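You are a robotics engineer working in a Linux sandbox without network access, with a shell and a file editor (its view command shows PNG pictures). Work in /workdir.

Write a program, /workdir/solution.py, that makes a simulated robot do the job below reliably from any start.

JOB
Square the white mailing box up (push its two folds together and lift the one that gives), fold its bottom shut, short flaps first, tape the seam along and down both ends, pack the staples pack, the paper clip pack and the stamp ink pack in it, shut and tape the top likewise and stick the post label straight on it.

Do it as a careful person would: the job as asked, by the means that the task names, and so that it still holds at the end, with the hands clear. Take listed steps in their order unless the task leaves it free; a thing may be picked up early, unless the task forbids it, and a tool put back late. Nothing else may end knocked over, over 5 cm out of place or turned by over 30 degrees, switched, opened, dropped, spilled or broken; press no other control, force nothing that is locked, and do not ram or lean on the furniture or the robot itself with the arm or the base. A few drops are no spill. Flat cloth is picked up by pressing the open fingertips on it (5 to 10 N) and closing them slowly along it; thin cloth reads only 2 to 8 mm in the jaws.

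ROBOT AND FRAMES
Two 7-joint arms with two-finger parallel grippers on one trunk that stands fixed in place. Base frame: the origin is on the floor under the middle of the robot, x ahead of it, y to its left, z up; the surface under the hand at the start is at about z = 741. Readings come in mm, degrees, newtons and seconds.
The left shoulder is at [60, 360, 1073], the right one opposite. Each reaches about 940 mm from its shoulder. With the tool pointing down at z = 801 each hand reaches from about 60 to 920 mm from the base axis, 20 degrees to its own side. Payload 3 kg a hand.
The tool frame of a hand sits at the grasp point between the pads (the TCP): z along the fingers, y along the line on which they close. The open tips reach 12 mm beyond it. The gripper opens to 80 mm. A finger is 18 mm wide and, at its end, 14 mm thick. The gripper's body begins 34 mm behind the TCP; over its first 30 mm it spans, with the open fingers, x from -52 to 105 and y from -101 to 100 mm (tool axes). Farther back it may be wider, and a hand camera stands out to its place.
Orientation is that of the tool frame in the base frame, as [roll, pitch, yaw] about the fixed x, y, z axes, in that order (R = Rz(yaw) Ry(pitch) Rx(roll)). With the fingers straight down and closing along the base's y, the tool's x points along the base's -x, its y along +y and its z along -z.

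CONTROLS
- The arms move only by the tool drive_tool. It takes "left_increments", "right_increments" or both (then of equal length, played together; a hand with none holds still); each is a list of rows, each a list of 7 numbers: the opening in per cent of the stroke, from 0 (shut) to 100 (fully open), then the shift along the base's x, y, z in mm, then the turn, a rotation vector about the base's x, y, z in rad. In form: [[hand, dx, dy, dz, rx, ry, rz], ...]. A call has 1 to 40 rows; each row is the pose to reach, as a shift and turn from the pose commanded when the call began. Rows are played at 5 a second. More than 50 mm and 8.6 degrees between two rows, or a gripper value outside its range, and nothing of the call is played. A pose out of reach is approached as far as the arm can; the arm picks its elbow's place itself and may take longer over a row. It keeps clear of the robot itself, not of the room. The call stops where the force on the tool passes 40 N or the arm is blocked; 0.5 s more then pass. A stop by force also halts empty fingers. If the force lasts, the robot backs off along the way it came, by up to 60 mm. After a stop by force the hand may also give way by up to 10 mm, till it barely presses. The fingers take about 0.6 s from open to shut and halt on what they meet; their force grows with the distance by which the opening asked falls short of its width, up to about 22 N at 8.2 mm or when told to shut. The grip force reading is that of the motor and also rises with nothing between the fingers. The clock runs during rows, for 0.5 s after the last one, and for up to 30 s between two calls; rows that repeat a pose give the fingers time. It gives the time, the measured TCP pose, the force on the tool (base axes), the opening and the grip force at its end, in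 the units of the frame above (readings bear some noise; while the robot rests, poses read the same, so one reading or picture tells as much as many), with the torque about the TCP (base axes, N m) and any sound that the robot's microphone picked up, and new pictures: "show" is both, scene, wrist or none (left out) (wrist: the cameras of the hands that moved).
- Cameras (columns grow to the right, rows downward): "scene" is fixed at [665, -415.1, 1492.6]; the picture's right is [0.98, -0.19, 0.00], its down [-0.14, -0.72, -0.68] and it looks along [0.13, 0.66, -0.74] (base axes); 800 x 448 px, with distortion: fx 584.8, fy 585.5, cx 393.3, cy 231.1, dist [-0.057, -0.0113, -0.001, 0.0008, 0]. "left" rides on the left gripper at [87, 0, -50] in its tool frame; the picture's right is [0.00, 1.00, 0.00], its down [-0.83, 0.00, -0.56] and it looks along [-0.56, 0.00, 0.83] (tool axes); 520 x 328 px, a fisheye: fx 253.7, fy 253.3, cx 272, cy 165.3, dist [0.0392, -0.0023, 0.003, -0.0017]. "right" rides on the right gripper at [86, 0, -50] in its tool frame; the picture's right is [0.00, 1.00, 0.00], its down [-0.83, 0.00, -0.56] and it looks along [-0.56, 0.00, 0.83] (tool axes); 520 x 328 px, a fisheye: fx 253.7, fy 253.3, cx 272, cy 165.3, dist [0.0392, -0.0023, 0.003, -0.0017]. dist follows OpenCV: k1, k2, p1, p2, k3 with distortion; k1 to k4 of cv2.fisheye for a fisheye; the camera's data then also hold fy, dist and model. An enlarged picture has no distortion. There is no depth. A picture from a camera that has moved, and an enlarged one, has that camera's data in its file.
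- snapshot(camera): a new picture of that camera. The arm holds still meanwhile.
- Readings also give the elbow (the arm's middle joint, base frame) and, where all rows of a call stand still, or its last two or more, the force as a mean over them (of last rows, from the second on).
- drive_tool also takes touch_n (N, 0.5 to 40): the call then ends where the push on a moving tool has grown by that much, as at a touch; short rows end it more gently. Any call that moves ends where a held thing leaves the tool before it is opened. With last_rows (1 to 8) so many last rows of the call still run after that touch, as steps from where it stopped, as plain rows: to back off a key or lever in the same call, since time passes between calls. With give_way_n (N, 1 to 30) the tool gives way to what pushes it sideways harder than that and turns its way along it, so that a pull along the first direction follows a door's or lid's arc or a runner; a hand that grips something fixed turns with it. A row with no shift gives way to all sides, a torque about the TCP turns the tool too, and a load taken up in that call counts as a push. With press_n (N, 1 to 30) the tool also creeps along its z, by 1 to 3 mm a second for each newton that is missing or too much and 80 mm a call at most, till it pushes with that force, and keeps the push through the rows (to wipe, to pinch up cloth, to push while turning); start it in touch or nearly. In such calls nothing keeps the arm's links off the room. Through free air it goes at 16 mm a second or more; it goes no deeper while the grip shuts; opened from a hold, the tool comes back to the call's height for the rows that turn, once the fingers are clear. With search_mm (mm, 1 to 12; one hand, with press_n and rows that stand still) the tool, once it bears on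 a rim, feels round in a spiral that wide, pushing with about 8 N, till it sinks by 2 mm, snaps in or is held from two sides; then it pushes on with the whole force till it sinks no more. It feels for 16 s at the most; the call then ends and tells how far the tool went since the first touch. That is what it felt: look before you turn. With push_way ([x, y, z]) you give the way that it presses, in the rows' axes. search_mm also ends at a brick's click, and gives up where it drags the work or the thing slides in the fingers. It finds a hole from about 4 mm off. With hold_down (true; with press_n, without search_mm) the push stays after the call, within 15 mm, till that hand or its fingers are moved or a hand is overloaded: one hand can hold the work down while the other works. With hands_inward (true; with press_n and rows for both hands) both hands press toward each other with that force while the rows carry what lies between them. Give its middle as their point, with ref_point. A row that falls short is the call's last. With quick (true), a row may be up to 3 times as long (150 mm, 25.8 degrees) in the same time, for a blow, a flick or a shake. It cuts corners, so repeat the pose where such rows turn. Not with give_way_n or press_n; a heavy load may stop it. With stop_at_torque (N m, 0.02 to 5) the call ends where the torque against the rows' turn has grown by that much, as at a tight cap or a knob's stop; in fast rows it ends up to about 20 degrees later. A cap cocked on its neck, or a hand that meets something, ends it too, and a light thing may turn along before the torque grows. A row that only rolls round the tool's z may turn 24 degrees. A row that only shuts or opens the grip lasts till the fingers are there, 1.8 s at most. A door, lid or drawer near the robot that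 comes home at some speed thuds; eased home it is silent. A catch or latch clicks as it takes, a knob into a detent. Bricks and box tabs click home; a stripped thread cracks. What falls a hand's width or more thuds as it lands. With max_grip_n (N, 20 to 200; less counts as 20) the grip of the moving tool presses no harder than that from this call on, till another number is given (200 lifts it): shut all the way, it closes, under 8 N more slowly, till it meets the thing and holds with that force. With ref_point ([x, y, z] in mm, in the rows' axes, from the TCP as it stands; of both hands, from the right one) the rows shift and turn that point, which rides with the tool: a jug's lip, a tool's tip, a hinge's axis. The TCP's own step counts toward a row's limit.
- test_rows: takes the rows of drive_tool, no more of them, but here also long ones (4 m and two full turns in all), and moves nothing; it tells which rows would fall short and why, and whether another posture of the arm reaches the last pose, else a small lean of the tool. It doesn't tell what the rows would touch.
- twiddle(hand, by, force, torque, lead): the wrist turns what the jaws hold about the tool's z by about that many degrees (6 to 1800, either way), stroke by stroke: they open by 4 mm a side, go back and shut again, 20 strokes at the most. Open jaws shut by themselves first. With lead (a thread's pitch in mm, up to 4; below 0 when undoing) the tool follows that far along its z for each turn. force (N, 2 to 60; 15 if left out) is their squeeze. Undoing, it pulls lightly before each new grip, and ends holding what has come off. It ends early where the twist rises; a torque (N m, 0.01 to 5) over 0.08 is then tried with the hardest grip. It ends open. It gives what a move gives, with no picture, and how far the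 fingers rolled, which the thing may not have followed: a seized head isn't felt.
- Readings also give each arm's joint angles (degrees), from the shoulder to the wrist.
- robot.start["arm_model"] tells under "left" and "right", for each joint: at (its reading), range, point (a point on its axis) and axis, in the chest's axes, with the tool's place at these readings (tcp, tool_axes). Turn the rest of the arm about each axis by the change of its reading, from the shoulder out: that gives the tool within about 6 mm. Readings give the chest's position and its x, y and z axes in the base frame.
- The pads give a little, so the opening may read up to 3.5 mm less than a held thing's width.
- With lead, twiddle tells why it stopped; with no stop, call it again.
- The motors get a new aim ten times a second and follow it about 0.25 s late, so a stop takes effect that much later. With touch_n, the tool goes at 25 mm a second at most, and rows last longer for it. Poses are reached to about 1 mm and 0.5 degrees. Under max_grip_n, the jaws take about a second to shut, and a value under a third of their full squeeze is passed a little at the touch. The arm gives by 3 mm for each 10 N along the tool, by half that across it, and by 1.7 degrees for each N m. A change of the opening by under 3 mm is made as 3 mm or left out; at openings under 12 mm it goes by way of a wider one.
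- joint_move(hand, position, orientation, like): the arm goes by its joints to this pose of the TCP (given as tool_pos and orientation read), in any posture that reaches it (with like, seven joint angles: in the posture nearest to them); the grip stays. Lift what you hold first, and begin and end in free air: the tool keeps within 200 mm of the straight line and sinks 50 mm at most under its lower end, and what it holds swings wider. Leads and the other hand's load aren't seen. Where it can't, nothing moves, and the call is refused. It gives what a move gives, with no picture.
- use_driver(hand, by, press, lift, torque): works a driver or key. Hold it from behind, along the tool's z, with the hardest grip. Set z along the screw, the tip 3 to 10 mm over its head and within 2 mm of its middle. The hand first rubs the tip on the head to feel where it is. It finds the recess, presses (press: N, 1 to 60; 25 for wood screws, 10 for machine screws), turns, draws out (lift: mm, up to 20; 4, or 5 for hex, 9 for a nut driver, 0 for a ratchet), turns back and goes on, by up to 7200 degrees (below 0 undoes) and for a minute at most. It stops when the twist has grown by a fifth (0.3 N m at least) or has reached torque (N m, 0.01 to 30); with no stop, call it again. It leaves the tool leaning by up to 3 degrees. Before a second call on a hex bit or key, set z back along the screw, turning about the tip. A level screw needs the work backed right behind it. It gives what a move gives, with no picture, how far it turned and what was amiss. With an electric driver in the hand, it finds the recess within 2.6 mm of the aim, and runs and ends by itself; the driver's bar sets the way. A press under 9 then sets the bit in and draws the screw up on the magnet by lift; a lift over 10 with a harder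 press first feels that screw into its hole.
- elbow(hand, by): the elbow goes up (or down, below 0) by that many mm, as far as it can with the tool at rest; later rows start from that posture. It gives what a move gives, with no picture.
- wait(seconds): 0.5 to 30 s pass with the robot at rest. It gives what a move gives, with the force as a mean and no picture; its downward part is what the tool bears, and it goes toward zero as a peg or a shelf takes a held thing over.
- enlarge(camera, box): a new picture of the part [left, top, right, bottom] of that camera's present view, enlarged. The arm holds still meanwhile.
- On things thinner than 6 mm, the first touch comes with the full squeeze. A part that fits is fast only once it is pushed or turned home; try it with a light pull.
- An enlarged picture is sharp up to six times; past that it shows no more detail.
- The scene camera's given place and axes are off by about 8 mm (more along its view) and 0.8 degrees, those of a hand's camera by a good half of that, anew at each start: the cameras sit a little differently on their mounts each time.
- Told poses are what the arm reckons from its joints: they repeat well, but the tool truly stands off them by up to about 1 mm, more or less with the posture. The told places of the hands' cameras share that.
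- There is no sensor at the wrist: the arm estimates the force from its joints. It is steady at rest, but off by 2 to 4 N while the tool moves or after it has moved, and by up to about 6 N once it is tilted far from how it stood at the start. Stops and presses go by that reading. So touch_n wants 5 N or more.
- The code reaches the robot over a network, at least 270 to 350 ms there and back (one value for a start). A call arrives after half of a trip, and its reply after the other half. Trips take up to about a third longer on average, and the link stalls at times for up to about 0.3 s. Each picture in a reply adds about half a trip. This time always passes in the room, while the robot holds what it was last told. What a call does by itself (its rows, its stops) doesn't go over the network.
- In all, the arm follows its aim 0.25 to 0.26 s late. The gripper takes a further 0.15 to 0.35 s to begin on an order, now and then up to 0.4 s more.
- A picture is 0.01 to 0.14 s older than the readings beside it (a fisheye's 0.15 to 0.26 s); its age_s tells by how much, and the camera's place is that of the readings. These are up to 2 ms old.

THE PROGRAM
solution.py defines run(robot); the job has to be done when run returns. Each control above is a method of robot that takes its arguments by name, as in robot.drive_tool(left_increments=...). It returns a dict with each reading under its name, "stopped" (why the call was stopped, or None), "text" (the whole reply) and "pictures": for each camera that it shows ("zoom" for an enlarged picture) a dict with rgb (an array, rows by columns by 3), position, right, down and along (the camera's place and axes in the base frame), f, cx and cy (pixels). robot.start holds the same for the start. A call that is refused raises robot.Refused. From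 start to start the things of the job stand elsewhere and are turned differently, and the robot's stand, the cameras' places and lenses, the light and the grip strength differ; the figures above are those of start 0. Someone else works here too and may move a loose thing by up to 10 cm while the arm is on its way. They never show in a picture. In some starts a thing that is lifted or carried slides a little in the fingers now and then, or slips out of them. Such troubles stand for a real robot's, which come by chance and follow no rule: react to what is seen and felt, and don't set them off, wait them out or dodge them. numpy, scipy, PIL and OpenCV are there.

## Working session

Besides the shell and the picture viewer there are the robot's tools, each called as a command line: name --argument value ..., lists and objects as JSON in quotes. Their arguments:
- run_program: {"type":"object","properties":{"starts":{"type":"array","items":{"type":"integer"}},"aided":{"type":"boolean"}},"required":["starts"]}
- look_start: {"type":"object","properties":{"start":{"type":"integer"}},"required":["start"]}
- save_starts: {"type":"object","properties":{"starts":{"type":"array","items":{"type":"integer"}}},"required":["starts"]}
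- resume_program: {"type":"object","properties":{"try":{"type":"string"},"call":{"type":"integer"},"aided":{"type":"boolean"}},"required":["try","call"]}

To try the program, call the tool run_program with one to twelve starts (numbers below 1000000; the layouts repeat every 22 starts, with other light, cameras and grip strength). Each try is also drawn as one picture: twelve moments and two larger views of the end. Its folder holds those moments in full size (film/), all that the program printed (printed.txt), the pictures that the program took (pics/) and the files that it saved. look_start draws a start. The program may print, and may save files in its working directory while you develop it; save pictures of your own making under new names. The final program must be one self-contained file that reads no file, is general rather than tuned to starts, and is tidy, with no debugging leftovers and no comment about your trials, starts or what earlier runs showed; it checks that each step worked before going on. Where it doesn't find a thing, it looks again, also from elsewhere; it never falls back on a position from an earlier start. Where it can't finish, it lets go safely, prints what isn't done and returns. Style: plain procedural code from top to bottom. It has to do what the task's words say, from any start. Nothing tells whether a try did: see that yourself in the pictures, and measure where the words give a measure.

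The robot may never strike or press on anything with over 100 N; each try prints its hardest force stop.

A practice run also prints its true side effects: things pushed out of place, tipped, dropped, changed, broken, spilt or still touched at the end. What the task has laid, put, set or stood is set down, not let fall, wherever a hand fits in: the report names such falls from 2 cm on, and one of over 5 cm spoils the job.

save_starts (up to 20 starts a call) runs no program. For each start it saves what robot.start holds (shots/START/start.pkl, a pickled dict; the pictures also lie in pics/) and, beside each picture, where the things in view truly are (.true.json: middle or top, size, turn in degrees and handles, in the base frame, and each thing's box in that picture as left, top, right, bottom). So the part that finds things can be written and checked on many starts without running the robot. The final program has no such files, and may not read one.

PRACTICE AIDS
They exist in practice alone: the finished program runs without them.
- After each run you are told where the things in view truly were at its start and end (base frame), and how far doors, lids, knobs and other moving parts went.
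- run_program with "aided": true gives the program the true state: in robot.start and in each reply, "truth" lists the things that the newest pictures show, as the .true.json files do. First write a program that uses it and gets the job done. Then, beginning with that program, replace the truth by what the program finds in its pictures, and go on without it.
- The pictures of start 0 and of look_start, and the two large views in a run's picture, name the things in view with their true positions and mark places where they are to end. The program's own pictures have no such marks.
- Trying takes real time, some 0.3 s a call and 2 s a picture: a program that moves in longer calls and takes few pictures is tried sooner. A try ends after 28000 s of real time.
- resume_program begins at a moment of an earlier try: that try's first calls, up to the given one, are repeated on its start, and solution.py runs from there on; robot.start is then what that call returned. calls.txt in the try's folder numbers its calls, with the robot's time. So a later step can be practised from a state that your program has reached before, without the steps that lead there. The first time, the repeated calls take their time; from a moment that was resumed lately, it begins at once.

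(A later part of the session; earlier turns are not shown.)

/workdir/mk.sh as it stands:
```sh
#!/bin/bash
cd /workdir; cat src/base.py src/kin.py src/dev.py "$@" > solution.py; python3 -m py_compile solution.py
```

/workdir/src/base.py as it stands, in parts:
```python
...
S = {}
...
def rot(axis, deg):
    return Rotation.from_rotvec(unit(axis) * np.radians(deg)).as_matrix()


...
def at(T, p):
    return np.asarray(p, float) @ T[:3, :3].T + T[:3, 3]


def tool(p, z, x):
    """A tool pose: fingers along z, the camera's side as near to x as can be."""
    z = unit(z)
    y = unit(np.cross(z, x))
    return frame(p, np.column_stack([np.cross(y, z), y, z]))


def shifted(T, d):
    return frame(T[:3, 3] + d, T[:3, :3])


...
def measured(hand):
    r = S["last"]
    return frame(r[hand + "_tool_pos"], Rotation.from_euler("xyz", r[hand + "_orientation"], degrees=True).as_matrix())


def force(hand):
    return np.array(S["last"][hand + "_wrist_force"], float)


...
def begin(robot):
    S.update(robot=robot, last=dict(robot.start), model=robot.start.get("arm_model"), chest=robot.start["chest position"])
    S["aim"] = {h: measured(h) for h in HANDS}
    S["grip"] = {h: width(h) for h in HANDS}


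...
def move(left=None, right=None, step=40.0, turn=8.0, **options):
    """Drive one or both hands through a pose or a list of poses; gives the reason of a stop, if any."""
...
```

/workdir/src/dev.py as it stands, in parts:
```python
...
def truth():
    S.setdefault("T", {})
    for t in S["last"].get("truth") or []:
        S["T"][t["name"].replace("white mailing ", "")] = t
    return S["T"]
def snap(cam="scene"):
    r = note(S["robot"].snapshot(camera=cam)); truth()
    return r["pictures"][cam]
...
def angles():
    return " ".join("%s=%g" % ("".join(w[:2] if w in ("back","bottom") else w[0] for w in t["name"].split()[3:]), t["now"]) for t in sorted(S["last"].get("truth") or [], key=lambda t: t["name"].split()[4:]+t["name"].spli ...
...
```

```bash
cd /workdir
cat > exp/e2.py <<'E'
def run(robot):
    begin(robot)
    b=truth()["box"]; c=np.array(b["centre"]); zt=b["foot_top_z"][0]+0.3; c[2]=zt
    e=rot(Z,b["yaw"])@X; n=np.cross(Z,e)
    d=lambda deg: np.array([np.cos(np.radians(deg)),np.sin(np.radians(deg))])
    def hand(p,tilt,side,k):
        T=tool([0,0,0],-side*e*np.sin(np.radians(tilt))-Z*np.cos(np.radians(tilt)),e)
        return shifted(T,c+p[0]*e+p[1]*Z-at(T,k))
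    def rep(tag):
        snap("scene"); T=truth(); B=np.array([e,Z]).T
        print(tag,"FL",force("left")@B,"FR",force("right")@B,angles()[-28:], "L",(at(measured("left"),[-9,0,12])-c)@B,"R",(at(measured("right"),[9,0,12])-c)@B, "C",(np.array(T["box back wall"]["pivot"])-c)@B,"D",(np.array(T["box left wall"]["pivot"])-c)@B)
    S["grip"]={"left":50,"right":50}
    L=lambda p,t=0: hand(p,t,-1,[-9,0,12]); R=lambda p,t=0: hand(p,t,1,[9,0,12])
    move(left=L((-125,150)),right=R((268,150)))
    move(left=L((-120,1)),right=R((266,1)),step=20)
    move(left=L((-110+13,1)),right=R((260-13,1)),step=4); rep("in")
    Bp=np.array([110,3.]); 
    C=lambda th,pre: R(Bp+150*d(th)+[-pre,-7-th/20])
    ks=((6,13),(12,10),(20,7),(30,5),(40,3),(50,2))
    move(left=[L((-110+pre,1)) for th,pre in ks],right=[C(th,pre) for th,pre in ks],step=5); rep(50)
    def LW(al,ga,s,pre,t): return L(Bp+220*d(180-ga)+s*d(al)+(3-pre)*d(al+90),t)
    def RW(al,s,pre,t): return R(Bp+s*d(al)-(3-pre)*d(al+90),t)
    move(left=[LW(55,0,15,3,15),LW(60,0,35,3,35),LW(65,0,50,3,45)],right=[C(55,1),C(60,1),C(65,1)],step=5,turn=3); rep(65)
    move(left=[LW(a,0,50,3.5,48) for a in (73,81,90)],right=[C(73,1),C(81,1),RW(90,139,3.5,3)],step=5,turn=3); rep(90)
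    for g0,g in ((0,16),(16,32),(32,48)):
        gs=np.linspace(g0,g,4)[1:]
        move(left=[LW(90,x,50,3.5,48) for x in gs],right=[RW(90,139,3.5,3+x*0.65) for x in gs],step=5,turn=3); rep(90+g)
    gs=np.linspace(48,0,10)[1:]
    move(left=[LW(90,x,50,0.5+3*x/48,48) for x in gs],right=[RW(90,139,0.5+3*x/48,3+x*0.65) for x in gs],step=8,turn=3); rep("back")
    move(left=shifted(S["aim"]["left"],-e*50+Z*40),right=shifted(S["aim"]["right"],e*50+Z*20),step=8); rep("rel")
E
./mk.sh exp/e2.py
```

```text
(no output)
```

run_program --starts '[9]' --aided true

```text
start 9: the program ran to its end; ended at 49 s after 20 calls; force stops 1, the hardest at 50 N; side effects: none; picture: runs/016_start9/film.png
truly, at the start (base frame, mm): white mailing box middle [712.0, 3.0, 740.0], turned -101.0 degrees; staples pack middle [779.0, 320.0, 764.0], turned -85.0 degrees; white mailing box inside top [669.0, 11.0, 817.0], turned -101.0 degrees; paper clip pack middle [869.0, 321.0, 762.0], turned -95.0 degrees; stamp ink pack middle [826.0, 226.0, 765.0], turned -1.0 degrees; post label middle [850.0, -333.0, 814.0], turned -92.0 degrees; white mailing box back bottom flap middle [597.0, -127.0, 750.0], turned to 0.0 degrees (shut 90.0, open 0.0); white mailing box back wall middle [684.0, -144.0, 750.0], turned to 178.0 degrees (shut 90.0, open 0.0); red tape gun middle [636.0, -424.0, 768.0], turned -84.0 degrees; white mailing box back top flap middle [771.0, -161.0, 750.0], turned to 0.0 degrees (shut 90.0, open 0.0); white mailing box left bottom flap middle [636.0, 54.0, 747.0], turned to 0.0 degrees (shut 90.0, open 0.0); white mailing box front bottom flap middle [625.0, 20.0, 740.0], turned to 0.0 degrees (shut 90.0, open 0.0); label feeder middle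 [883.0, -334.0, 776.0], turned -92.0 degrees; white mailing box left wall middle [719.0, 37.0, 747.0], turned to 2.0 degrees (shut 90.0, open 0.0); order board middle [825.0, 281.0, 743.0], turned -89.0 degrees
truly, at the end (base frame, mm): white mailing box middle [711.0, 8.0, 740.0], turned -100.0 degrees; staples pack middle [779.0, 320.0, 764.0], turned -85.0 degrees; white mailing box inside top [667.0, 16.0, 817.0], turned -100.0 degrees; paper clip pack middle [869.0, 321.0, 762.0], turned -95.0 degrees; stamp ink pack middle [826.0, 226.0, 765.0], turned -1.0 degrees; post label middle [850.0, -333.0, 814.0], turned -92.0 degrees; white mailing box left wall middle [717.0, 43.0, 747.0], turned to 2.0 degrees (shut 90.0, open 0.0); white mailing box back wall middle [685.0, -140.0, 750.0], turned to 178.0 degrees (shut 90.0, open 0.0); order board middle [825.0, 281.0, 743.0], turned -89.0 degrees; white mailing box left top flap middle [801.0, 28.0, 747.0], turned to 0.0 degrees (shut 90.0, open 0.0); white mailing box left bottom flap middle [634.0, 57.0, 747.0], turned to 0.0 degrees (shut 90.0, open 0.0); white mailing box back bottom flap middle [597.0, -124.0, 750.0], turned to 0.0 degrees (shut 90.0, open 0.0); white mailing box back top flap middle [772.0, -155.0, 750.0], turned to 0.0 degrees (shut 90.0, open 0.0); white mailing box front top flap middle [799.0, -8.0, 740.0], turned to 0.0 degrees (shut 90.0, open 0.0); white mailing box front bottom flap middle [624.0, 24.0, 740.0], turned to 0.0 degrees (shut 90.0, open 0.0); label feeder middle [883.0, -334.0, 776.0], turned -92.0 degrees
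truly, parts that move: white mailing box back bottom flap turns from 90 (shut) to 0 (open) degrees: 0 at the start, 0 to 0 on the way, 0 at the end; white mailing box back wall turns from 90 (shut) to 0 (open) degrees: 178 at the start, 178 to 178 on the way, 178 at the end; white mailing box back top flap turns from 90 (shut) to 0 (open) degrees: 0 at the start, 0 to 0 on the way, 0 at the end; white mailing box left bottom flap turns from 90 (shut) to 0 (open) degrees: 0 at the start, 0 to 0 on the way, 0 at the end; white mailing box front bottom flap turns from 90 (shut) to 0 (open) degrees: 0 at the start, 0 to 0 on the way, 0 at the end; white mailing box left wall turns from 90 (shut) to 0 (open) degrees: 2 at the start, 2 to 2 on the way, 2 at the end; white mailing box left top flap turns from 90 (shut) to 0 (open) degrees: 0 at the start, 0 to 0 on the way, 0 at the end; white mailing box front top flap turns from 90 (shut) to 0 (open) degrees: 0 at the start, 0 to 0 on the way, 0 at the end
in FL [-12.8  14.7] FR [16.  22.2] f=0 ftf=0 ltf=0 baw=178 lw=2 L [-102.1    9.7] R [254.5  11.1] C [259.1   6.7] D [38.6  9.7]
50 FL [3.6 9.1] FR [0.6 0. ] f=0 ftf=0 ltf=0 baw=178 lw=2 L [-103.5    7.4] R [204.5 107.7] C [256.3   8.7] D [36.9  8.7]
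65 FL [-0.2 -0.8] FR [ 0.5 -0.4] f=0 ftf=0 ltf=0 baw=178 lw=2 L [-89.1  49.3] R [172.1 127.6] C [255.2   8.7] D [34.9  8.7]
90 FL [ 0.2 -0.3] FR [-0.7  0.1] f=0 ftf=0 ltf=0 baw=178 lw=2 L [-109.8   53.6] R [108.9 141. ] C [255.2   8.7] D [34.9  8.7]
106 FL [-1.3 -0.4] FR [-0.5  0.4] f=0 ftf=0 ltf=0 baw=178 lw=2 L [-100.8  114. ] R [109.8 141.4] C [255.2   8.7] D [34.9  8.7]
122 FL [-1.9 -0.5] FR [-0.2  1.4] f=0 ftf=0 ltf=0 baw=178 lw=2 L [-76.1 169.4] R [109.7 141.3] C [255.2   8.7] D [34.9  8.7]
138 FL [-0.8 -0.3] FR [-2.5  1. ] f=0 ftf=0 ltf=0 baw=178 lw=2 L [-36.  216.8] R [109.9 141.8] C [255.2   8.7] D [34.9  8.7]
back FL [-1.2  1.2] FR [0.1 0.4] f=0 ftf=0 ltf=0 baw=178 lw=2 L [-111.8   53.4] R [112.6 141.8] C [255.2   8.7] D [34.9  8.7]
rel FL [0.5 0.4] FR [-1.  1.] f=0 ftf=0 ltf=0 baw=178 lw=2 L [-162.8   92.8] R [162.  161.6] C [255.2   8.7] D [34.9  8.7]
```

```bash
cd /workdir; python3 tile.py -w 480 -c 3 -6:
```

```text
/workdir/runs/016_start9 6
```

View /workdir/v/a.png

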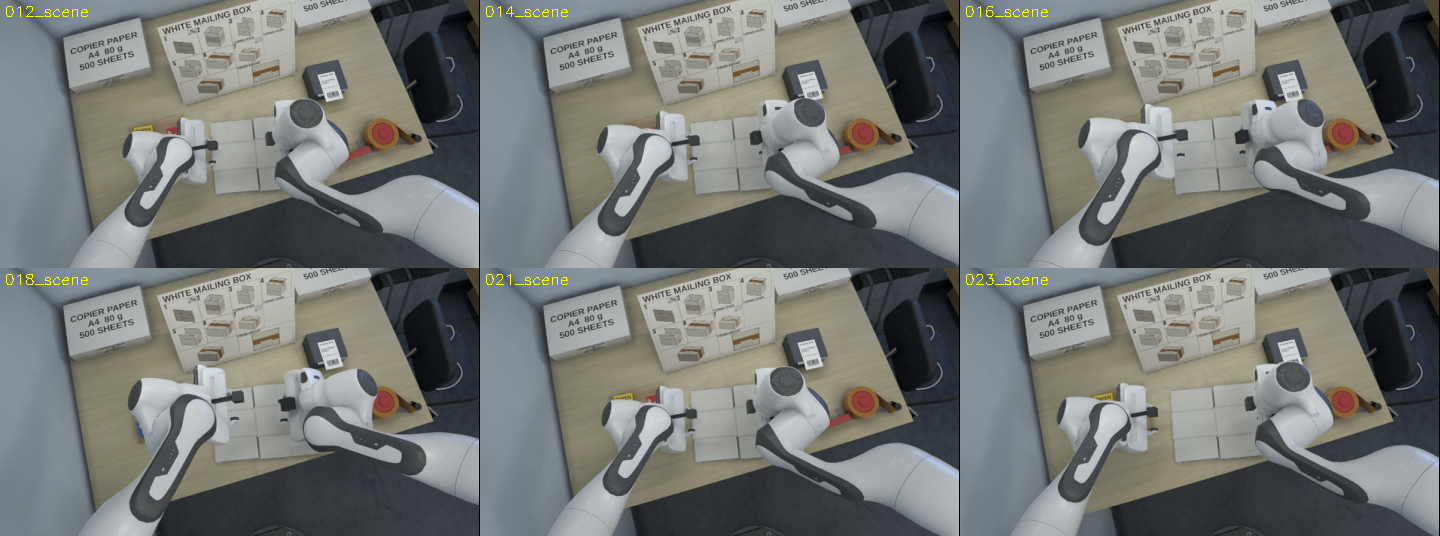

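```bash
cd /workdir && cat src/base.py src/kin.py src/dev.py && cat exp/e2.py && cat mk.sh
```

```text
import numpy as np
import cv2
from scipy.spatial.transform import Rotation
from scipy.optimize import least_squares

HANDS = ("left", "right")
X, Y, Z = np.eye(3)
S = {}


def unit(v):
    v = np.asarray(v, float)
    return v / np.linalg.norm(v)


def rot(axis, deg):
    return Rotation.from_rotvec(unit(axis) * np.radians(deg)).as_matrix()


def rotvec(R):
    return Rotation.from_matrix(R).as_rotvec()


def frame(p=(0, 0, 0), R=np.eye(3)):
    T = np.eye(4)
    T[:3, :3], T[:3, 3] = R, p
    return T


def inv(T):
    return frame(-T[:3, :3].T @ T[:3, 3], T[:3, :3].T)


def at(T, p):
    return np.asarray(p, float) @ T[:3, :3].T + T[:3, 3]


def tool(p, z, x):
    """A tool pose: fingers along z, the camera's side as near to x as can be."""
    z = unit(z)
    y = unit(np.cross(z, x))
    return frame(p, np.column_stack([np.cross(y, z), y, z]))


def shifted(T, d):
    return frame(T[:3, 3] + d, T[:3, :3])


def turned(T, axis, deg, about):
    R = rot(axis, deg)
    return frame(about + R @ (T[:3, 3] - about), R @ T[:3, :3])


def measured(hand):
    r = S["last"]
    return frame(r[hand + "_tool_pos"], Rotation.from_euler("xyz", r[hand + "_orientation"], degrees=True).as_matrix())


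def force(hand):
    return np.array(S["last"][hand + "_wrist_force"], float)


def width(hand):
    return S["last"][hand + "_gripper_width"]


def note(reply):
    S["last"].update(reply)
    return reply


def begin(robot):
    S.update(robot=robot, last=dict(robot.start), model=robot.start.get("arm_model"), chest=robot.start["chest position"])
    S["aim"] = {h: measured(h) for h in HANDS}
    S["grip"] = {h: width(h) for h in HANDS}


def between(A, B, t):
    w = rotvec(B[:3, :3] @ A[:3, :3].T)
    return frame(A[:3, 3] + t * (B[:3, 3] - A[:3, 3]), Rotation.from_rotvec(t * w).as_matrix() @ A[:3, :3])


def gap(A, B):
    return np.linalg.norm(A[:3, 3] - B[:3, 3]), np.degrees(np.linalg.norm(rotvec(B[:3, :3] @ A[:3, :3].T)))


def move(left=None, right=None, step=40.0, turn=8.0, **options):
    """Drive one or both hands through a pose or a list of poses; gives the reason of a stop, if any."""
    ways = {h: [w] if isinstance(w, np.ndarray) else list(w) for h, w in zip(HANDS, (left, right)) if w is not None}
    legs = max(len(w) for w in ways.values())
    ways = {h: [S["aim"][h]] + w + w[-1:] * (legs - len(w)) for h, w in ways.items()}
    poses = {h: [] for h in ways}
    for i in range(legs):
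        gaps = [gap(w[i], w[i + 1]) for w in ways.values()]
        n = max(1, int(np.ceil(max(max(d / step, a / turn) for d, a in gaps) - 1e-6)))
        for h, w in ways.items():
            poses[h] += [between(w[i], w[i + 1], (k + 1) / n) for k in range(n)]
    for first in range(0, len(next(iter(poses.values()))), 40):
        rows = {}
        for h in ways:
            A = S["aim"][h]
            rows[h + "_increments"] = [
                [float(np.clip(S["grip"][h] / 0.8, 0, 100)), *map(float, T[:3, 3] - A[:3, 3]),
                 *map(float, rotvec(T[:3, :3] @ A[:3, :3].T))] for T in poses[h][first:first + 40]]
        reply = note(S["robot"].drive_tool(**rows, **options))
        for h in ways:
            S["aim"][h] = poses[h][first:first + 40][-1]
            short = "out of reach" in reply["text"]
            if reply["stopped"] or "press_n" in options or "give_way_n" in options or short:
                if short:
                    print("SHORT", h, extra(reply))
                S["aim"][h] = measured(h)
        if reply["stopped"]:
            return reply["stopped"]
    return None


def go(hand, way, **options):
    return move(**{hand: way}, **options)


def grip(hand, mm, **options):
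    S["grip"][hand] = mm
    go(hand, S["aim"][hand], **options)
    return width(hand)


def project(cam, P):
    """Pixels of base-frame points."""
    q = (np.asarray(P, float) - cam["position"]) @ np.array([cam["right"], cam["down"], cam["along"]]).T
    k = cam.get("dist")
    if k is not None and cam.get("model") == "fisheye":
        r = np.hypot(q[..., 0], q[..., 1]) + 1e-9
        t = np.arctan2(r, q[..., 2])
        s = t * (1 + k[0] * t**2 + k[1] * t**4 + k[2] * t**6 + k[3] * t**8) / r
        s = np.where(t > 1.45, 1e3, s)
        u, v = q[..., 0] * s, q[..., 1] * s
    else:
        depth = np.maximum(q[..., 2], 1e-3)
        u, v = q[..., 0] / depth, q[..., 1] / depth
        if k is not None:
            r2 = np.minimum(u * u + v * v, 1.5)
            s = 1 + k[0] * r2 + k[1] * r2**2 + k[4] * r2**3
            u, v = (u * s + 2 * k[2] * u * v + k[3] * (r2 + 2 * u * u),
                    v * s + k[2] * (r2 + 2 * v * v) + 2 * k[3] * u * v)
    return np.stack([cam["cx"] + cam["f"] * u, cam["cy"] + cam.get("fy", cam["f"]) * v], -1)


def chain(hand, q):
    """Tool pose, joint points and joint axes at joint angles q (degrees)."""
    m = S["model"][hand]
    T = frame(S["chest"])
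    points, axes = [], []
    for p, a, angle in zip(m["point"], m["axis"], np.radians(np.asarray(q) - m["at"])):
        points.append(at(T, p))
        axes.append(T[:3, :3] @ a)
        R = cv2.Rodrigues(unit(a) * angle)[0]
        T = T @ frame(p - R @ p, R)
    return T @ tool(m["tcp"], m["tool_axes"][2], m["tool_axes"][0]), np.array(points), np.array(axes)


def solve(hand, goal, q, rounds=60, centring=0.0):
    """Joint angles near q for a tool pose, and by how much they miss it."""
    low, high = np.array(S["model"][hand]["range"]).T
    q = np.array(q, float)
    for i in range(rounds):
        T, points, axes = chain(hand, q)
        miss = np.r_[(goal[:3, 3] - T[:3, 3]) / 300, rotvec(goal[:3, :3] @ T[:3, :3].T)]
        size = np.linalg.norm(miss)
        if size < 1e-3 and (not centring or i > rounds - 10):
            break
        J = np.vstack([np.cross(axes, T[:3, 3] - points).T / 300, axes.T])
        Ji = J.T @ np.linalg.inv(J @ J.T + 0.003 * np.eye(6))
        dq = Ji @ miss * min(1, 0.4 / (size + 1e-9))
        if centring and i < rounds - 10:
            dq -= centring * (np.eye(7) - np.linalg.pinv(J) @ J) @ ((2 * q - low - high) / (high - low))**5
        q = np.clip(q + np.degrees(dq), low, high)
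    return q, size * 300


# ---- DEV ----
import json, pickle
np.set_printoptions(precision=1, suppress=True, linewidth=200)
KEYS = ("clock", "left_", "right_", "chest")
def extra(reply):
    return " | ".join(l for l in reply["text"].split("\n") if not l.startswith(KEYS) and "joints allow" not in l).replace("the force on the tool changed by as much as was asked; the commanded pose now lies on the row's line, as far along as the tool got","touch")
def st(tag="", hands=HANDS):
    r = S["last"]
    print(tag, "t%.0f" % r["clock"], " ".join("%s %s F%s w%.1f" % (h[0].upper(), np.array(r[h + "_tool_pos"]), force(h), width(h)) for h in hands), extra(r)[:300])
def truth():
    S.setdefault("T", {})
    for t in S["last"].get("truth") or []:
        S["T"][t["name"].replace("white mailing ", "")] = t
    return S["T"]
def snap(cam="scene"):
    r = note(S["robot"].snapshot(camera=cam)); truth()
    return r["pictures"][cam]
def zoom(cam, box):
    r = note(S["robot"].enlarge(camera=cam, box=[int(b) for b in box])); truth()
    return r["pictures"]["zoom"]
def angles():
    return " ".join("%s=%g" % ("".join(w[:2] if w in ("back","bottom") else w[0] for w in t["name"].split()[3:]), t["now"]) for t in sorted(S["last"].get("truth") or [], key=lambda t: t["name"].split()[4:]+t["name"].split()) if "now" in t)
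def look_pose(target, along, dist, xdir):
    along=unit(along); y=unit(np.cross(along,xdir)); xx=np.cross(y,along)
    z=0.83*along+0.56*xx
    T=tool([0,0,0],z,xx)
    T[:3,3]=np.array(target)-dist*along-T[:3,:3]@np.array([87,0,-50])
    return T
def zat(cam,p,w=60):
    c=S["robot"].start["pictures"]["scene"] if cam=="scene" and "scene" in S["robot"].start["pictures"] else S.get("scn") if cam=="scene" else None
    if c is None and cam=="scene": c=S["scn"]=snap()
    if c is None:
        T=measured(cam); R=T[:3,:3]
        c=dict(position=at(T,[87,0,-50]),right=R[:,1],down=R@[-.83,0,-.56],along=R@[-.56,0,.83],f=253.7,cx=266,cy=165,dist=np.array([0.039,0,0,0]),model="fisheye")
    u,v=project(c,p); W,H=(800,448) if cam=="scene" else (520,328); h=w*0.56 if cam=="scene" else w
    u=np.clip(u,w,W-w); v=np.clip(v,h,H-h)
    return zoom(cam,[u-w,v-h,u+w,v+h])
def run(robot):
    begin(robot)
    b=truth()["box"]; c=np.array(b["centre"]); zt=b["foot_top_z"][0]+0.3; c[2]=zt
    e=rot(Z,b["yaw"])@X; n=np.cross(Z,e)
    d=lambda deg: np.array([np.cos(np.radians(deg)),np.sin(np.radians(deg))])
    def hand(p,tilt,side,k):
        T=tool([0,0,0],-side*e*np.sin(np.radians(tilt))-Z*np.cos(np.radians(tilt)),e)
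        return shifted(T,c+p[0]*e+p[1]*Z-at(T,k))
    def rep(tag):
        snap("scene"); T=truth(); B=np.array([e,Z]).T
        print(tag,"FL",force("left")@B,"FR",force("right")@B,angles()[-28:], "L",(at(measured("left"),[-9,0,12])-c)@B,"R",(at(measured("right"),[9,0,12])-c)@B, "C",(np.array(T["box back wall"]["pivot"])-c)@B,"D",(np.array(T["box left wall"]["pivot"])-c)@B)
    S["grip"]={"left":50,"right":50}
    L=lambda p,t=0: hand(p,t,-1,[-9,0,12]); R=lambda p,t=0: hand(p,t,1,[9,0,12])
    move(left=L((-125,150)),right=R((268,150)))
    move(left=L((-120,1)),right=R((266,1)),step=20)
    move(left=L((-110+13,1)),right=R((260-13,1)),step=4); rep("in")
    Bp=np.array([110,3.]); 
    C=lambda th,pre: R(Bp+150*d(th)+[-pre,-7-th/20])
    ks=((6,13),(12,10),(20,7),(30,5),(40,3),(50,2))
    move(left=[L((-110+pre,1)) for th,pre in ks],right=[C(th,pre) for th,pre in ks],step=5); rep(50)
    def LW(al,ga,s,pre,t): return L(Bp+220*d(180-ga)+s*d(al)+(3-pre)*d(al+90),t)
    def RW(al,s,pre,t): return R(Bp+s*d(al)-(3-pre)*d(al+90),t)
    move(left=[LW(55,0,15,3,15),LW(60,0,35,3,35),LW(65,0,50,3,45)],right=[C(55,1),C(60,1),C(65,1)],step=5,turn=3); rep(65)
    move(left=[LW(a,0,50,3.5,48) for a in (73,81,90)],right=[C(73,1),C(81,1),RW(90,139,3.5,3)],step=5,turn=3); rep(90)
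    for g0,g in ((0,16),(16,32),(32,48)):
        gs=np.linspace(g0,g,4)[1:]
        move(left=[LW(90,x,50,3.5,48) for x in gs],right=[RW(90,139,3.5,3+x*0.65) for x in gs],step=5,turn=3); rep(90+g)
    gs=np.linspace(48,0,10)[1:]
    move(left=[LW(90,x,50,0.5+3*x/48,48) for x in gs],right=[RW(90,139,0.5+3*x/48,3+x*0.65) for x in gs],step=8,turn=3); rep("back")
    move(left=shifted(S["aim"]["left"],-e*50+Z*40),right=shifted(S["aim"]["right"],e*50+Z*20),step=8); rep("rel")
#!/bin/bash
cd /workdir; cat src/base.py src/kin.py src/dev.py "$@" > solution.py; python3 -m py_compile solution.py
```

```bash
cd /workdir && cat off.py && cat tile.py && ls runs shots/9 shots/9/pics && cat shots/9/pics/000_scene.true.json | head -c 6000
```

```text
import json,glob,pickle,sys,os
exec(open('/workdir/src/base.py').read())
np.set_printoptions(precision=1, suppress=True, linewidth=200)
def load(path):
    c=json.load(open(path[:-4]+'.json'))
    for k in ('position','right','down','along','dist'):
        if k in c: c[k]=np.array(c[k],float)
    c['rgb']=cv2.imread(path)[...,::-1].copy()
    return c
def pic(run,n):
    return load(glob.glob('/workdir/runs/%03d_*/pics/%03d_*.png'%(run,n))[0])
def ortho(cam,T,x0,x1,y0,y1,s=1):
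    xs=np.arange(x0,x1,1/s); ys=np.arange(y1,y0,-1/s)
    G=np.stack(list(np.meshgrid(xs,ys))+[np.zeros((len(ys),len(xs)))],-1)
    uv=project(cam,at(T,G)).astype(np.float32)
    return cv2.remap(cam['rgb'],uv[...,0],uv[...,1],cv2.INTER_LINEAR)
def grid(m,x0,x1,y0,y1,s,d=20):
    m=m.copy()
    for x in range(int(np.ceil(x0/d))*d,x1,d):
        u=int((x-x0)*s); m[::4,u]=(255,255,0); cv2.putText(m,str(x),(u+2,12),0,0.35,(255,255,0),1)
    for y in range(int(np.ceil(y0/d))*d+d,y1,d):
        v=int((y1-y)*s); m[v,::4]=(255,255,0); cv2.putText(m,str(y),(2,v-2),0,0.35,(255,255,0),1)
    return m
def show(m,name='a'): cv2.imwrite('/workdir/v/%s.png'%name,m[...,::-1] if m.ndim==3 else m)
def truths(i):
    T={}
    for c in ['scene','left','right']:
        for t in json.load(open(f'/workdir/shots/{i}/pics/000_{c}.true.json'))['things']: T[t['name'].replace('white mailing ','')]=t
    return T
def start(i): return pickle.load(open(f'/workdir/shots/{i}/start.pkl','rb'))
exec(open('/workdir/src/kin.py').read())
_d=start(9); S.update(model=_d['arm_model'],chest=_d['chest position'])
def margin(hand,q):
    lo,hi=np.array(S['model'][hand]['range']).T
    m=np.minimum(q-lo,hi-q); m[3]=min(q[3]-27,m[3]); return m.min()
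def postures(hand,T,n=30,seed=0):
    lo,hi=np.array(S['model'][hand]['range']).T; rg=np.random.default_rng(seed); out=[]
    for i in range(n):
        q,m=solve(hand,T,lo+(hi-lo)*rg.uniform(.15,.85,7),80,0.3)
        if m<1 and not any(np.abs(q-o).max()<25 for o in out): out.append(q)
    return sorted(out,key=lambda q:-margin(hand,q))
import sys,glob,cv2,numpy as np,os
# usage: tile.py [-r run] [-c cols] [-w width] patterns...
a=sys.argv[1:]; run=sorted(glob.glob('/workdir/runs/*'),key=lambda p:int(os.path.basename(p).split('_')[0]))[-1]; cols=2; W=800; out='a'
while a and a[0] in('-r','-c','-w','-o'):
    if a[0]=='-r': run=glob.glob('/workdir/runs/%03d_*'%int(a[1]))[0]
    if a[0]=='-c': cols=int(a[1])
    if a[0]=='-w': W=int(a[1])
    if a[0]=='-o': out=a[1]
    a=a[2:]
fs=[]
for p in a or ['*']:
    if p=='film': fs+=sorted(glob.glob(run+'/film/*.png'))
    elif p.startswith('/'): fs+=sorted(glob.glob(run+p))
    elif ':' in p:
        lo,hi=p.split(':'); fs+=[f for f in sorted(glob.glob(run+'/pics/*.png'))][int(lo) if lo else None:int(hi) if hi else None]
    else: fs+=[f for f in sorted(glob.glob(run+'/pics/*'+p+'*.png')) if '/000_' not in f]
m0=cv2.imread(fs[0]); H=int(W*m0.shape[0]/m0.shape[1]); ims=[]
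for f in fs:
    m=cv2.imread(f); J=f[:-4]+".json"; m=m[::-1,::-1] if os.path.exists(J) and __import__("json").load(open(J))["down"][2]>0.3 else m; s=min(W/m.shape[1],H/m.shape[0]); m=cv2.resize(m,None,fx=s,fy=s,interpolation=cv2.INTER_AREA if s<1 else cv2.INTER_CUBIC)
    c=np.zeros((H,W,3),np.uint8); c[:m.shape[0],:m.shape[1]]=m[:H,:W]; c=(255*(c/255.)**0.8).astype(np.uint8); cv2.putText(c,os.path.basename(f)[:-4],(4,16),0,0.5,(0,255,255),1); ims.append(c)
while len(ims)%cols: ims.append(ims[0]*0)
cv2.imwrite('/workdir/v/%s.png'%out,np.vstack([np.hstack(ims[i:i+cols]) for i in range(0,len(ims),cols)])); print(run,len(fs))
runs:
003_start8
004_start9
005_start9
006_start9
007_start9
008_start9
009_start9
010_start9
011_start9
012_start9
013_start9
014_start9
015_start4
015_start9
016_start9

shots/9:
pics
start.pkl

shots/9/pics:
000_left.json
000_left.png
000_left.true.json
000_right.json
000_right.png
000_right.true.json
000_scene.json
000_scene.png
000_scene.true.json
{"time_s": 0.0, "things": [{"name": "white mailing box", "centre": [712.0, 3.0, 740.0], "size": [220.0, 101.0, 4.0], "yaw": -101.0, "tilt": 0, "foot_top_z": [739.0, 742.0]}, {"name": "staples pack", "centre": [779.0, 320.0, 764.0], "size": [75.0, 45.0, 35.0], "yaw": -85.0, "tilt": 0, "foot_top_z": [747.0, 782.0], "box": [228, 248, 274, 283]}, {"name": "white mailing box inside", "top": [669.0, 11.0, 817.0], "size": [208.0, 138.0], "yaw": -101.0}, {"name": "paper clip pack", "centre": [869.0, 321.0, 762.0], "size": [65.0, 48.0, 30.0], "yaw": -95.0, "tilt": 0, "foot_top_z": [747.0, 777.0], "box": [224, 208, 261, 240]}, {"name": "stamp ink pack", "centre": [826.0, 226.0, 765.0], "size": [70.0, 36.0, 36.0], "yaw": -1.0, "tilt": 0, "foot_top_z": [747.0, 783.0], "box": [277, 212, 304, 251]}, {"name": "post label",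 "centre": [850.0, -333.0, 814.0], "size": [60.0, 100.0, 0.0], "yaw": -92.0, "tilt": 0, "foot_top_z": [813.0, 815.0], "box": [531, 119, 573, 171]}, {"name": "white mailing box back bottom flap", "centre": [597.0, -127.0, 750.0], "handles": [[561.0, -157.0, 750.0]], "moves": "turns", "axis": [-0.19, -0.98, 0.0], "pivot": [634.0, -135.0, 750.0], "now": 0.0, "shut_open": [90.0, 0.0], "box": [434, 273, 543, 319]}, {"name": "white mailing box back wall", "centre": [684.0, -144.0, 750.0], "moves": "turns", "axis": [-0.98, 0.19, 0.0], "pivot": [663.0, -252.0, 748.0], "now": 178.0, "shut_open": [90.0, 0.0], "box": [427, 224, 540, 281]}, {"name": "red tape gun", "centre": [636.0, -424.0, 768.0], "size": [307.0, 125.0, 58.0], "yaw": -84.0, "tilt": 0, "foot_top_z": [739.0, 797.0], "handles": [[609.0, -333.0, 768.0]], "box": [595, 197, 652, 247]}, {"name": "white mailing box back top flap", "centre": [771.0, -161.0, 750.0], "handles": [[800.0, -167.0, 750.0]], "moves": "turns", "axis": [0.19, 0.98, 0.0], "pivot": [734.0, -154.0, 750.0], "now": 0.0, "shut_open": [90.0, 0.0], "box": [426, 189, 531, 232]}, {"name": "white mailing box left bottom flap", "centre": [636.0, 54.0, 747.0], "handles": [[602.0, 36.0, 748.0]], "moves": "turns", "axis": [-0.19, -0.98, 0.03], "pivot": [673.0, 46.0, 747.0], "now": 0.0, "shut_open": [90.0, 0.0], "box": [360, 278, 434, 322]}, {"name": "white mailing box front bottom flap", "centre": [625.0, 20.0, 740.0], "handles": [[603.0, 61.0, 740.0]], "moves": "turns", "axis": [0.19, 0.98, 0.0], "pivot": [663.0, 13.0, 740.0], "now": 0.0, "shut_open": [90.0, 0.0], "box": [362, 281, 467, 324]}, {"name": "label feeder", "centre": [883.0, -334.0, 776.0], "size": [120.0, 118.0, 75.0], "yaw": -92.0, "tilt": 0, "foot_top_z": [739.0, 814.0], "box": [505, 99, 582, 171]},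 {"name": "white mailing box left wall", "centre": [719.0, 37.0, 747.0], "moves": "turns", "axis": [-0.98, 0.19, 0.0], "pivot": [705.0, -36.0, 748.0], "now": 2.0, "shut_open": [90.0, 0.0], "box": [355, 234, 432, 285]}, {"name": "order board", "centre": [825.0, 281.0, 743.0], "size": [190.0, 170.0, 8.0], "yaw": -89.0, "tilt": 0, "foot_top_z": [739.0, 747.0], "box": [215, 192, 322, 293]}]}
```

```bash
cd /workdir && ls v runs/008_start9 runs/008_start9/film runs/008_start9/pics; cat runs/008_start9/printed.txt | head -50; cat exp/e3.py | head -60
```

```text
runs/008_start9:
calls.txt
film
film.png
pics
printed.txt
solution.py

runs/008_start9/film:
00_0s.png
01_6s.png
02_14s.png
03_18s.png
04_21s.png
05_29s.png
06_33s.png
07_42s.png
08_47s.png
09_49s.png
10_72s.png
11_73s.png

runs/008_start9/pics:
000_left.json
000_left.png
000_right.json
000_right.png
000_scene.json
000_scene.png
006_scene.json
006_scene.png
009_scene.json
009_scene.png
012_scene.json
012_scene.png
015_scene.json
015_scene.png
018_scene.json
018_scene.png
021_scene.json
021_scene.png
024_scene.json
024_scene.png
027_scene.json
027_scene.png
030_scene.json
030_scene.png
034_scene.json
034_scene.png
038_scene.json
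038_scene.png

v:
a.png
all0.png
all1.png
all2.png
all3.png
in FL [-24.    4.2] FR [22.3  4.1] f=0 ftf=0 ltf=0 baw=178 lw=2 L [-119.6   13.4] R [267.7  12.4] C [258.5   8.7]
6 FL [-24.   2.] FR [22.8  1. ] ftf=0 ltf=0 baw=174.2 lw=5.9 L [-119.7   13.4] R [267.4  22.3] C [258.5  18.7]
12 FL [-19.    0.1] FR [16.8  1.8] =0 ftf=0 ltf=0 baw=168 lw=12 L [-120.2   13.2] R [265.   37.7] C [255.5  34.7]
20 FL [-13.6   0.9] FR [12.8  1.7] tf=0 ltf=0 baw=158.1 lw=21.9 L [-119.4   13.2] R [259.2  59.1] C [249.3  58.7]
30 FL [-11.1   0.7] FR [8.8 2.5] tf=0 ltf=0 baw=147.8 lw=32.2 L [-119.7   13.1] R [248.1  83.5] C [237.1  82.7]
40 FL [-6.6 -1.7] FR [7.9 5. ] tf=0 ltf=0 baw=137.3 lw=42.8 L [-119.    12.5] R [233.8 105.1] C [223.  104.7]
50 FL [-7.  -0.8] FR [5.1 3.2] f=0 rtf=-0 baw=126.1 lw=53.9 L [-118.9   14. ] R [215.1 123.8] C [203.6 122.7]
60 FL [-3.4 -1.2] FR [2.9 0.9] 0 ltf=0 rtf=-0 baw=114 lw=66 L [-116.8   14.7] R [192.1 137.9] C [179.3 140.7]
70 FL [-5.7  0.7] FR [4.1 0.6] 0 ltf=0 rtf=-0 baw=105 lw=75 L [-117.9   17. ] R [169.  148.3] C [156.9 150.7]
rel FL [-1.4 -0.6] FR [-1.3  0. ] tf=0 ltf=0 baw=152.7 lw=27.3 L [-115.7   16. ] R [287.2 149.1] C [251.6  71.7]
wait FL [-1.4 -0.2] FR [-1.3  0. ] tf=0 ltf=0 baw=152.7 lw=27.3 L [-115.7   16. ] R [287.2 149.1] C [251.6  71.7]
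def run(robot):
    begin(robot)
    G=frame([636,-424,768],rot(Z,-84))@frame([141.5,-50.5,0])
    H=tool([-182,33,0],-Z,-X)
    S["grip"]["right"]=45
    go("right",[shifted(G@H,100*Z),G@H],step=20); st("at",["right"])
    print(grip("right",0),S["last"]["right_finger_force"]); note(robot.wait(seconds=1)); st("grip",["right"]); print(S["last"]["right_ft_torque"])
    go("right",shifted(G@H,150*Z),step=10); note(robot.wait(seconds=1)); st("lift",["right"]); print(S["last"]["right_ft_torque"],S["last"]["right_finger_force"])
    go("left",look_pose([690,-130,760],[0.1,-0.9,-0.4],380,-Z))
    snap("left"); snap("right"); print(truth()["red tape gun"])
    e=rot(Z,-11)@X; n=np.cross(Z,e); c=np.array([684,-144,751.5])
    def gun(a,h,tilt):
        u=-Z*np.cos(np.radians(tilt))+e*np.sin(np.radians(tilt)); w=-n
        return frame(c+a*e+(h+12)*Z,np.column_stack([u,np.cross(w,u),w]))@H
    def rep(t):
        note(robot.wait(seconds=0.5)); zat("left",(measured("right")@inv(H))[:3,3],70)
        print(t,"F",force("right")@np.array([e,Z]).T,"tq",S["last"]["right_ft_torque"],((measured("right")@inv(H))[:3,3]-c-12*Z)@np.array([e,Z]).T,truth()["box back wall"]["centre"],[ (k,v) for k,v in truth().items() if "tape" in k and "gun" not in k])
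    def g(*a,**k):
        go("right",gun(*a),**k); print(extra(S["last"]),end="")
    g(80,60,40); rep("above"); print(truth()["red tape gun"],at(measured("right")@inv(H),[-141.5,50.5,0]))
    g(80,-3,40,step=5); rep("press")
    g(30,-3,40,step=5); rep("roll")
    g(-30,-3,40,step=5); rep("roll")
    g(-70,20,40,step=5); rep("lift")
    g(-70,20,0,step=5); rep("tilt0")
    g(-70,20,-30,step=5); rep("tilt-30")
    g(-70,60,-30,step=5); rep("up")
    g(-70,100,-30,step=5); rep("up")
```

View /workdir/start0/pics/000_scene.png

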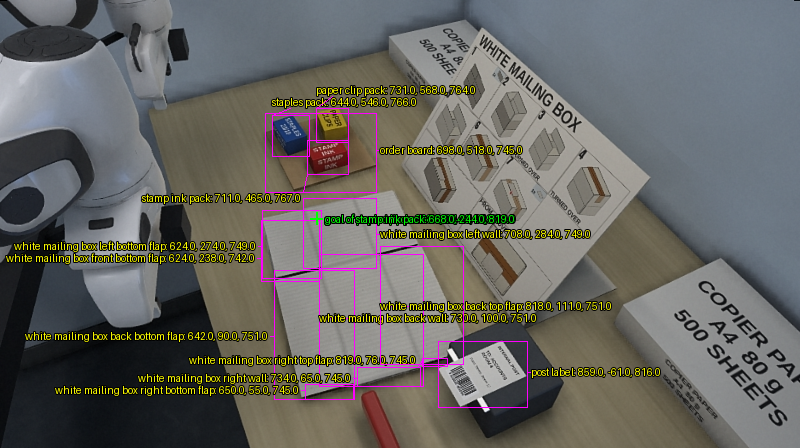

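```bash
cd /workdir && sed -i 's/np.cos(np.radians(tilt)),e)/np.cos(np.radians(tilt)),-e)/' exp/e2.py && ./mk.sh exp/e2.py
```

```text
(no output)
```

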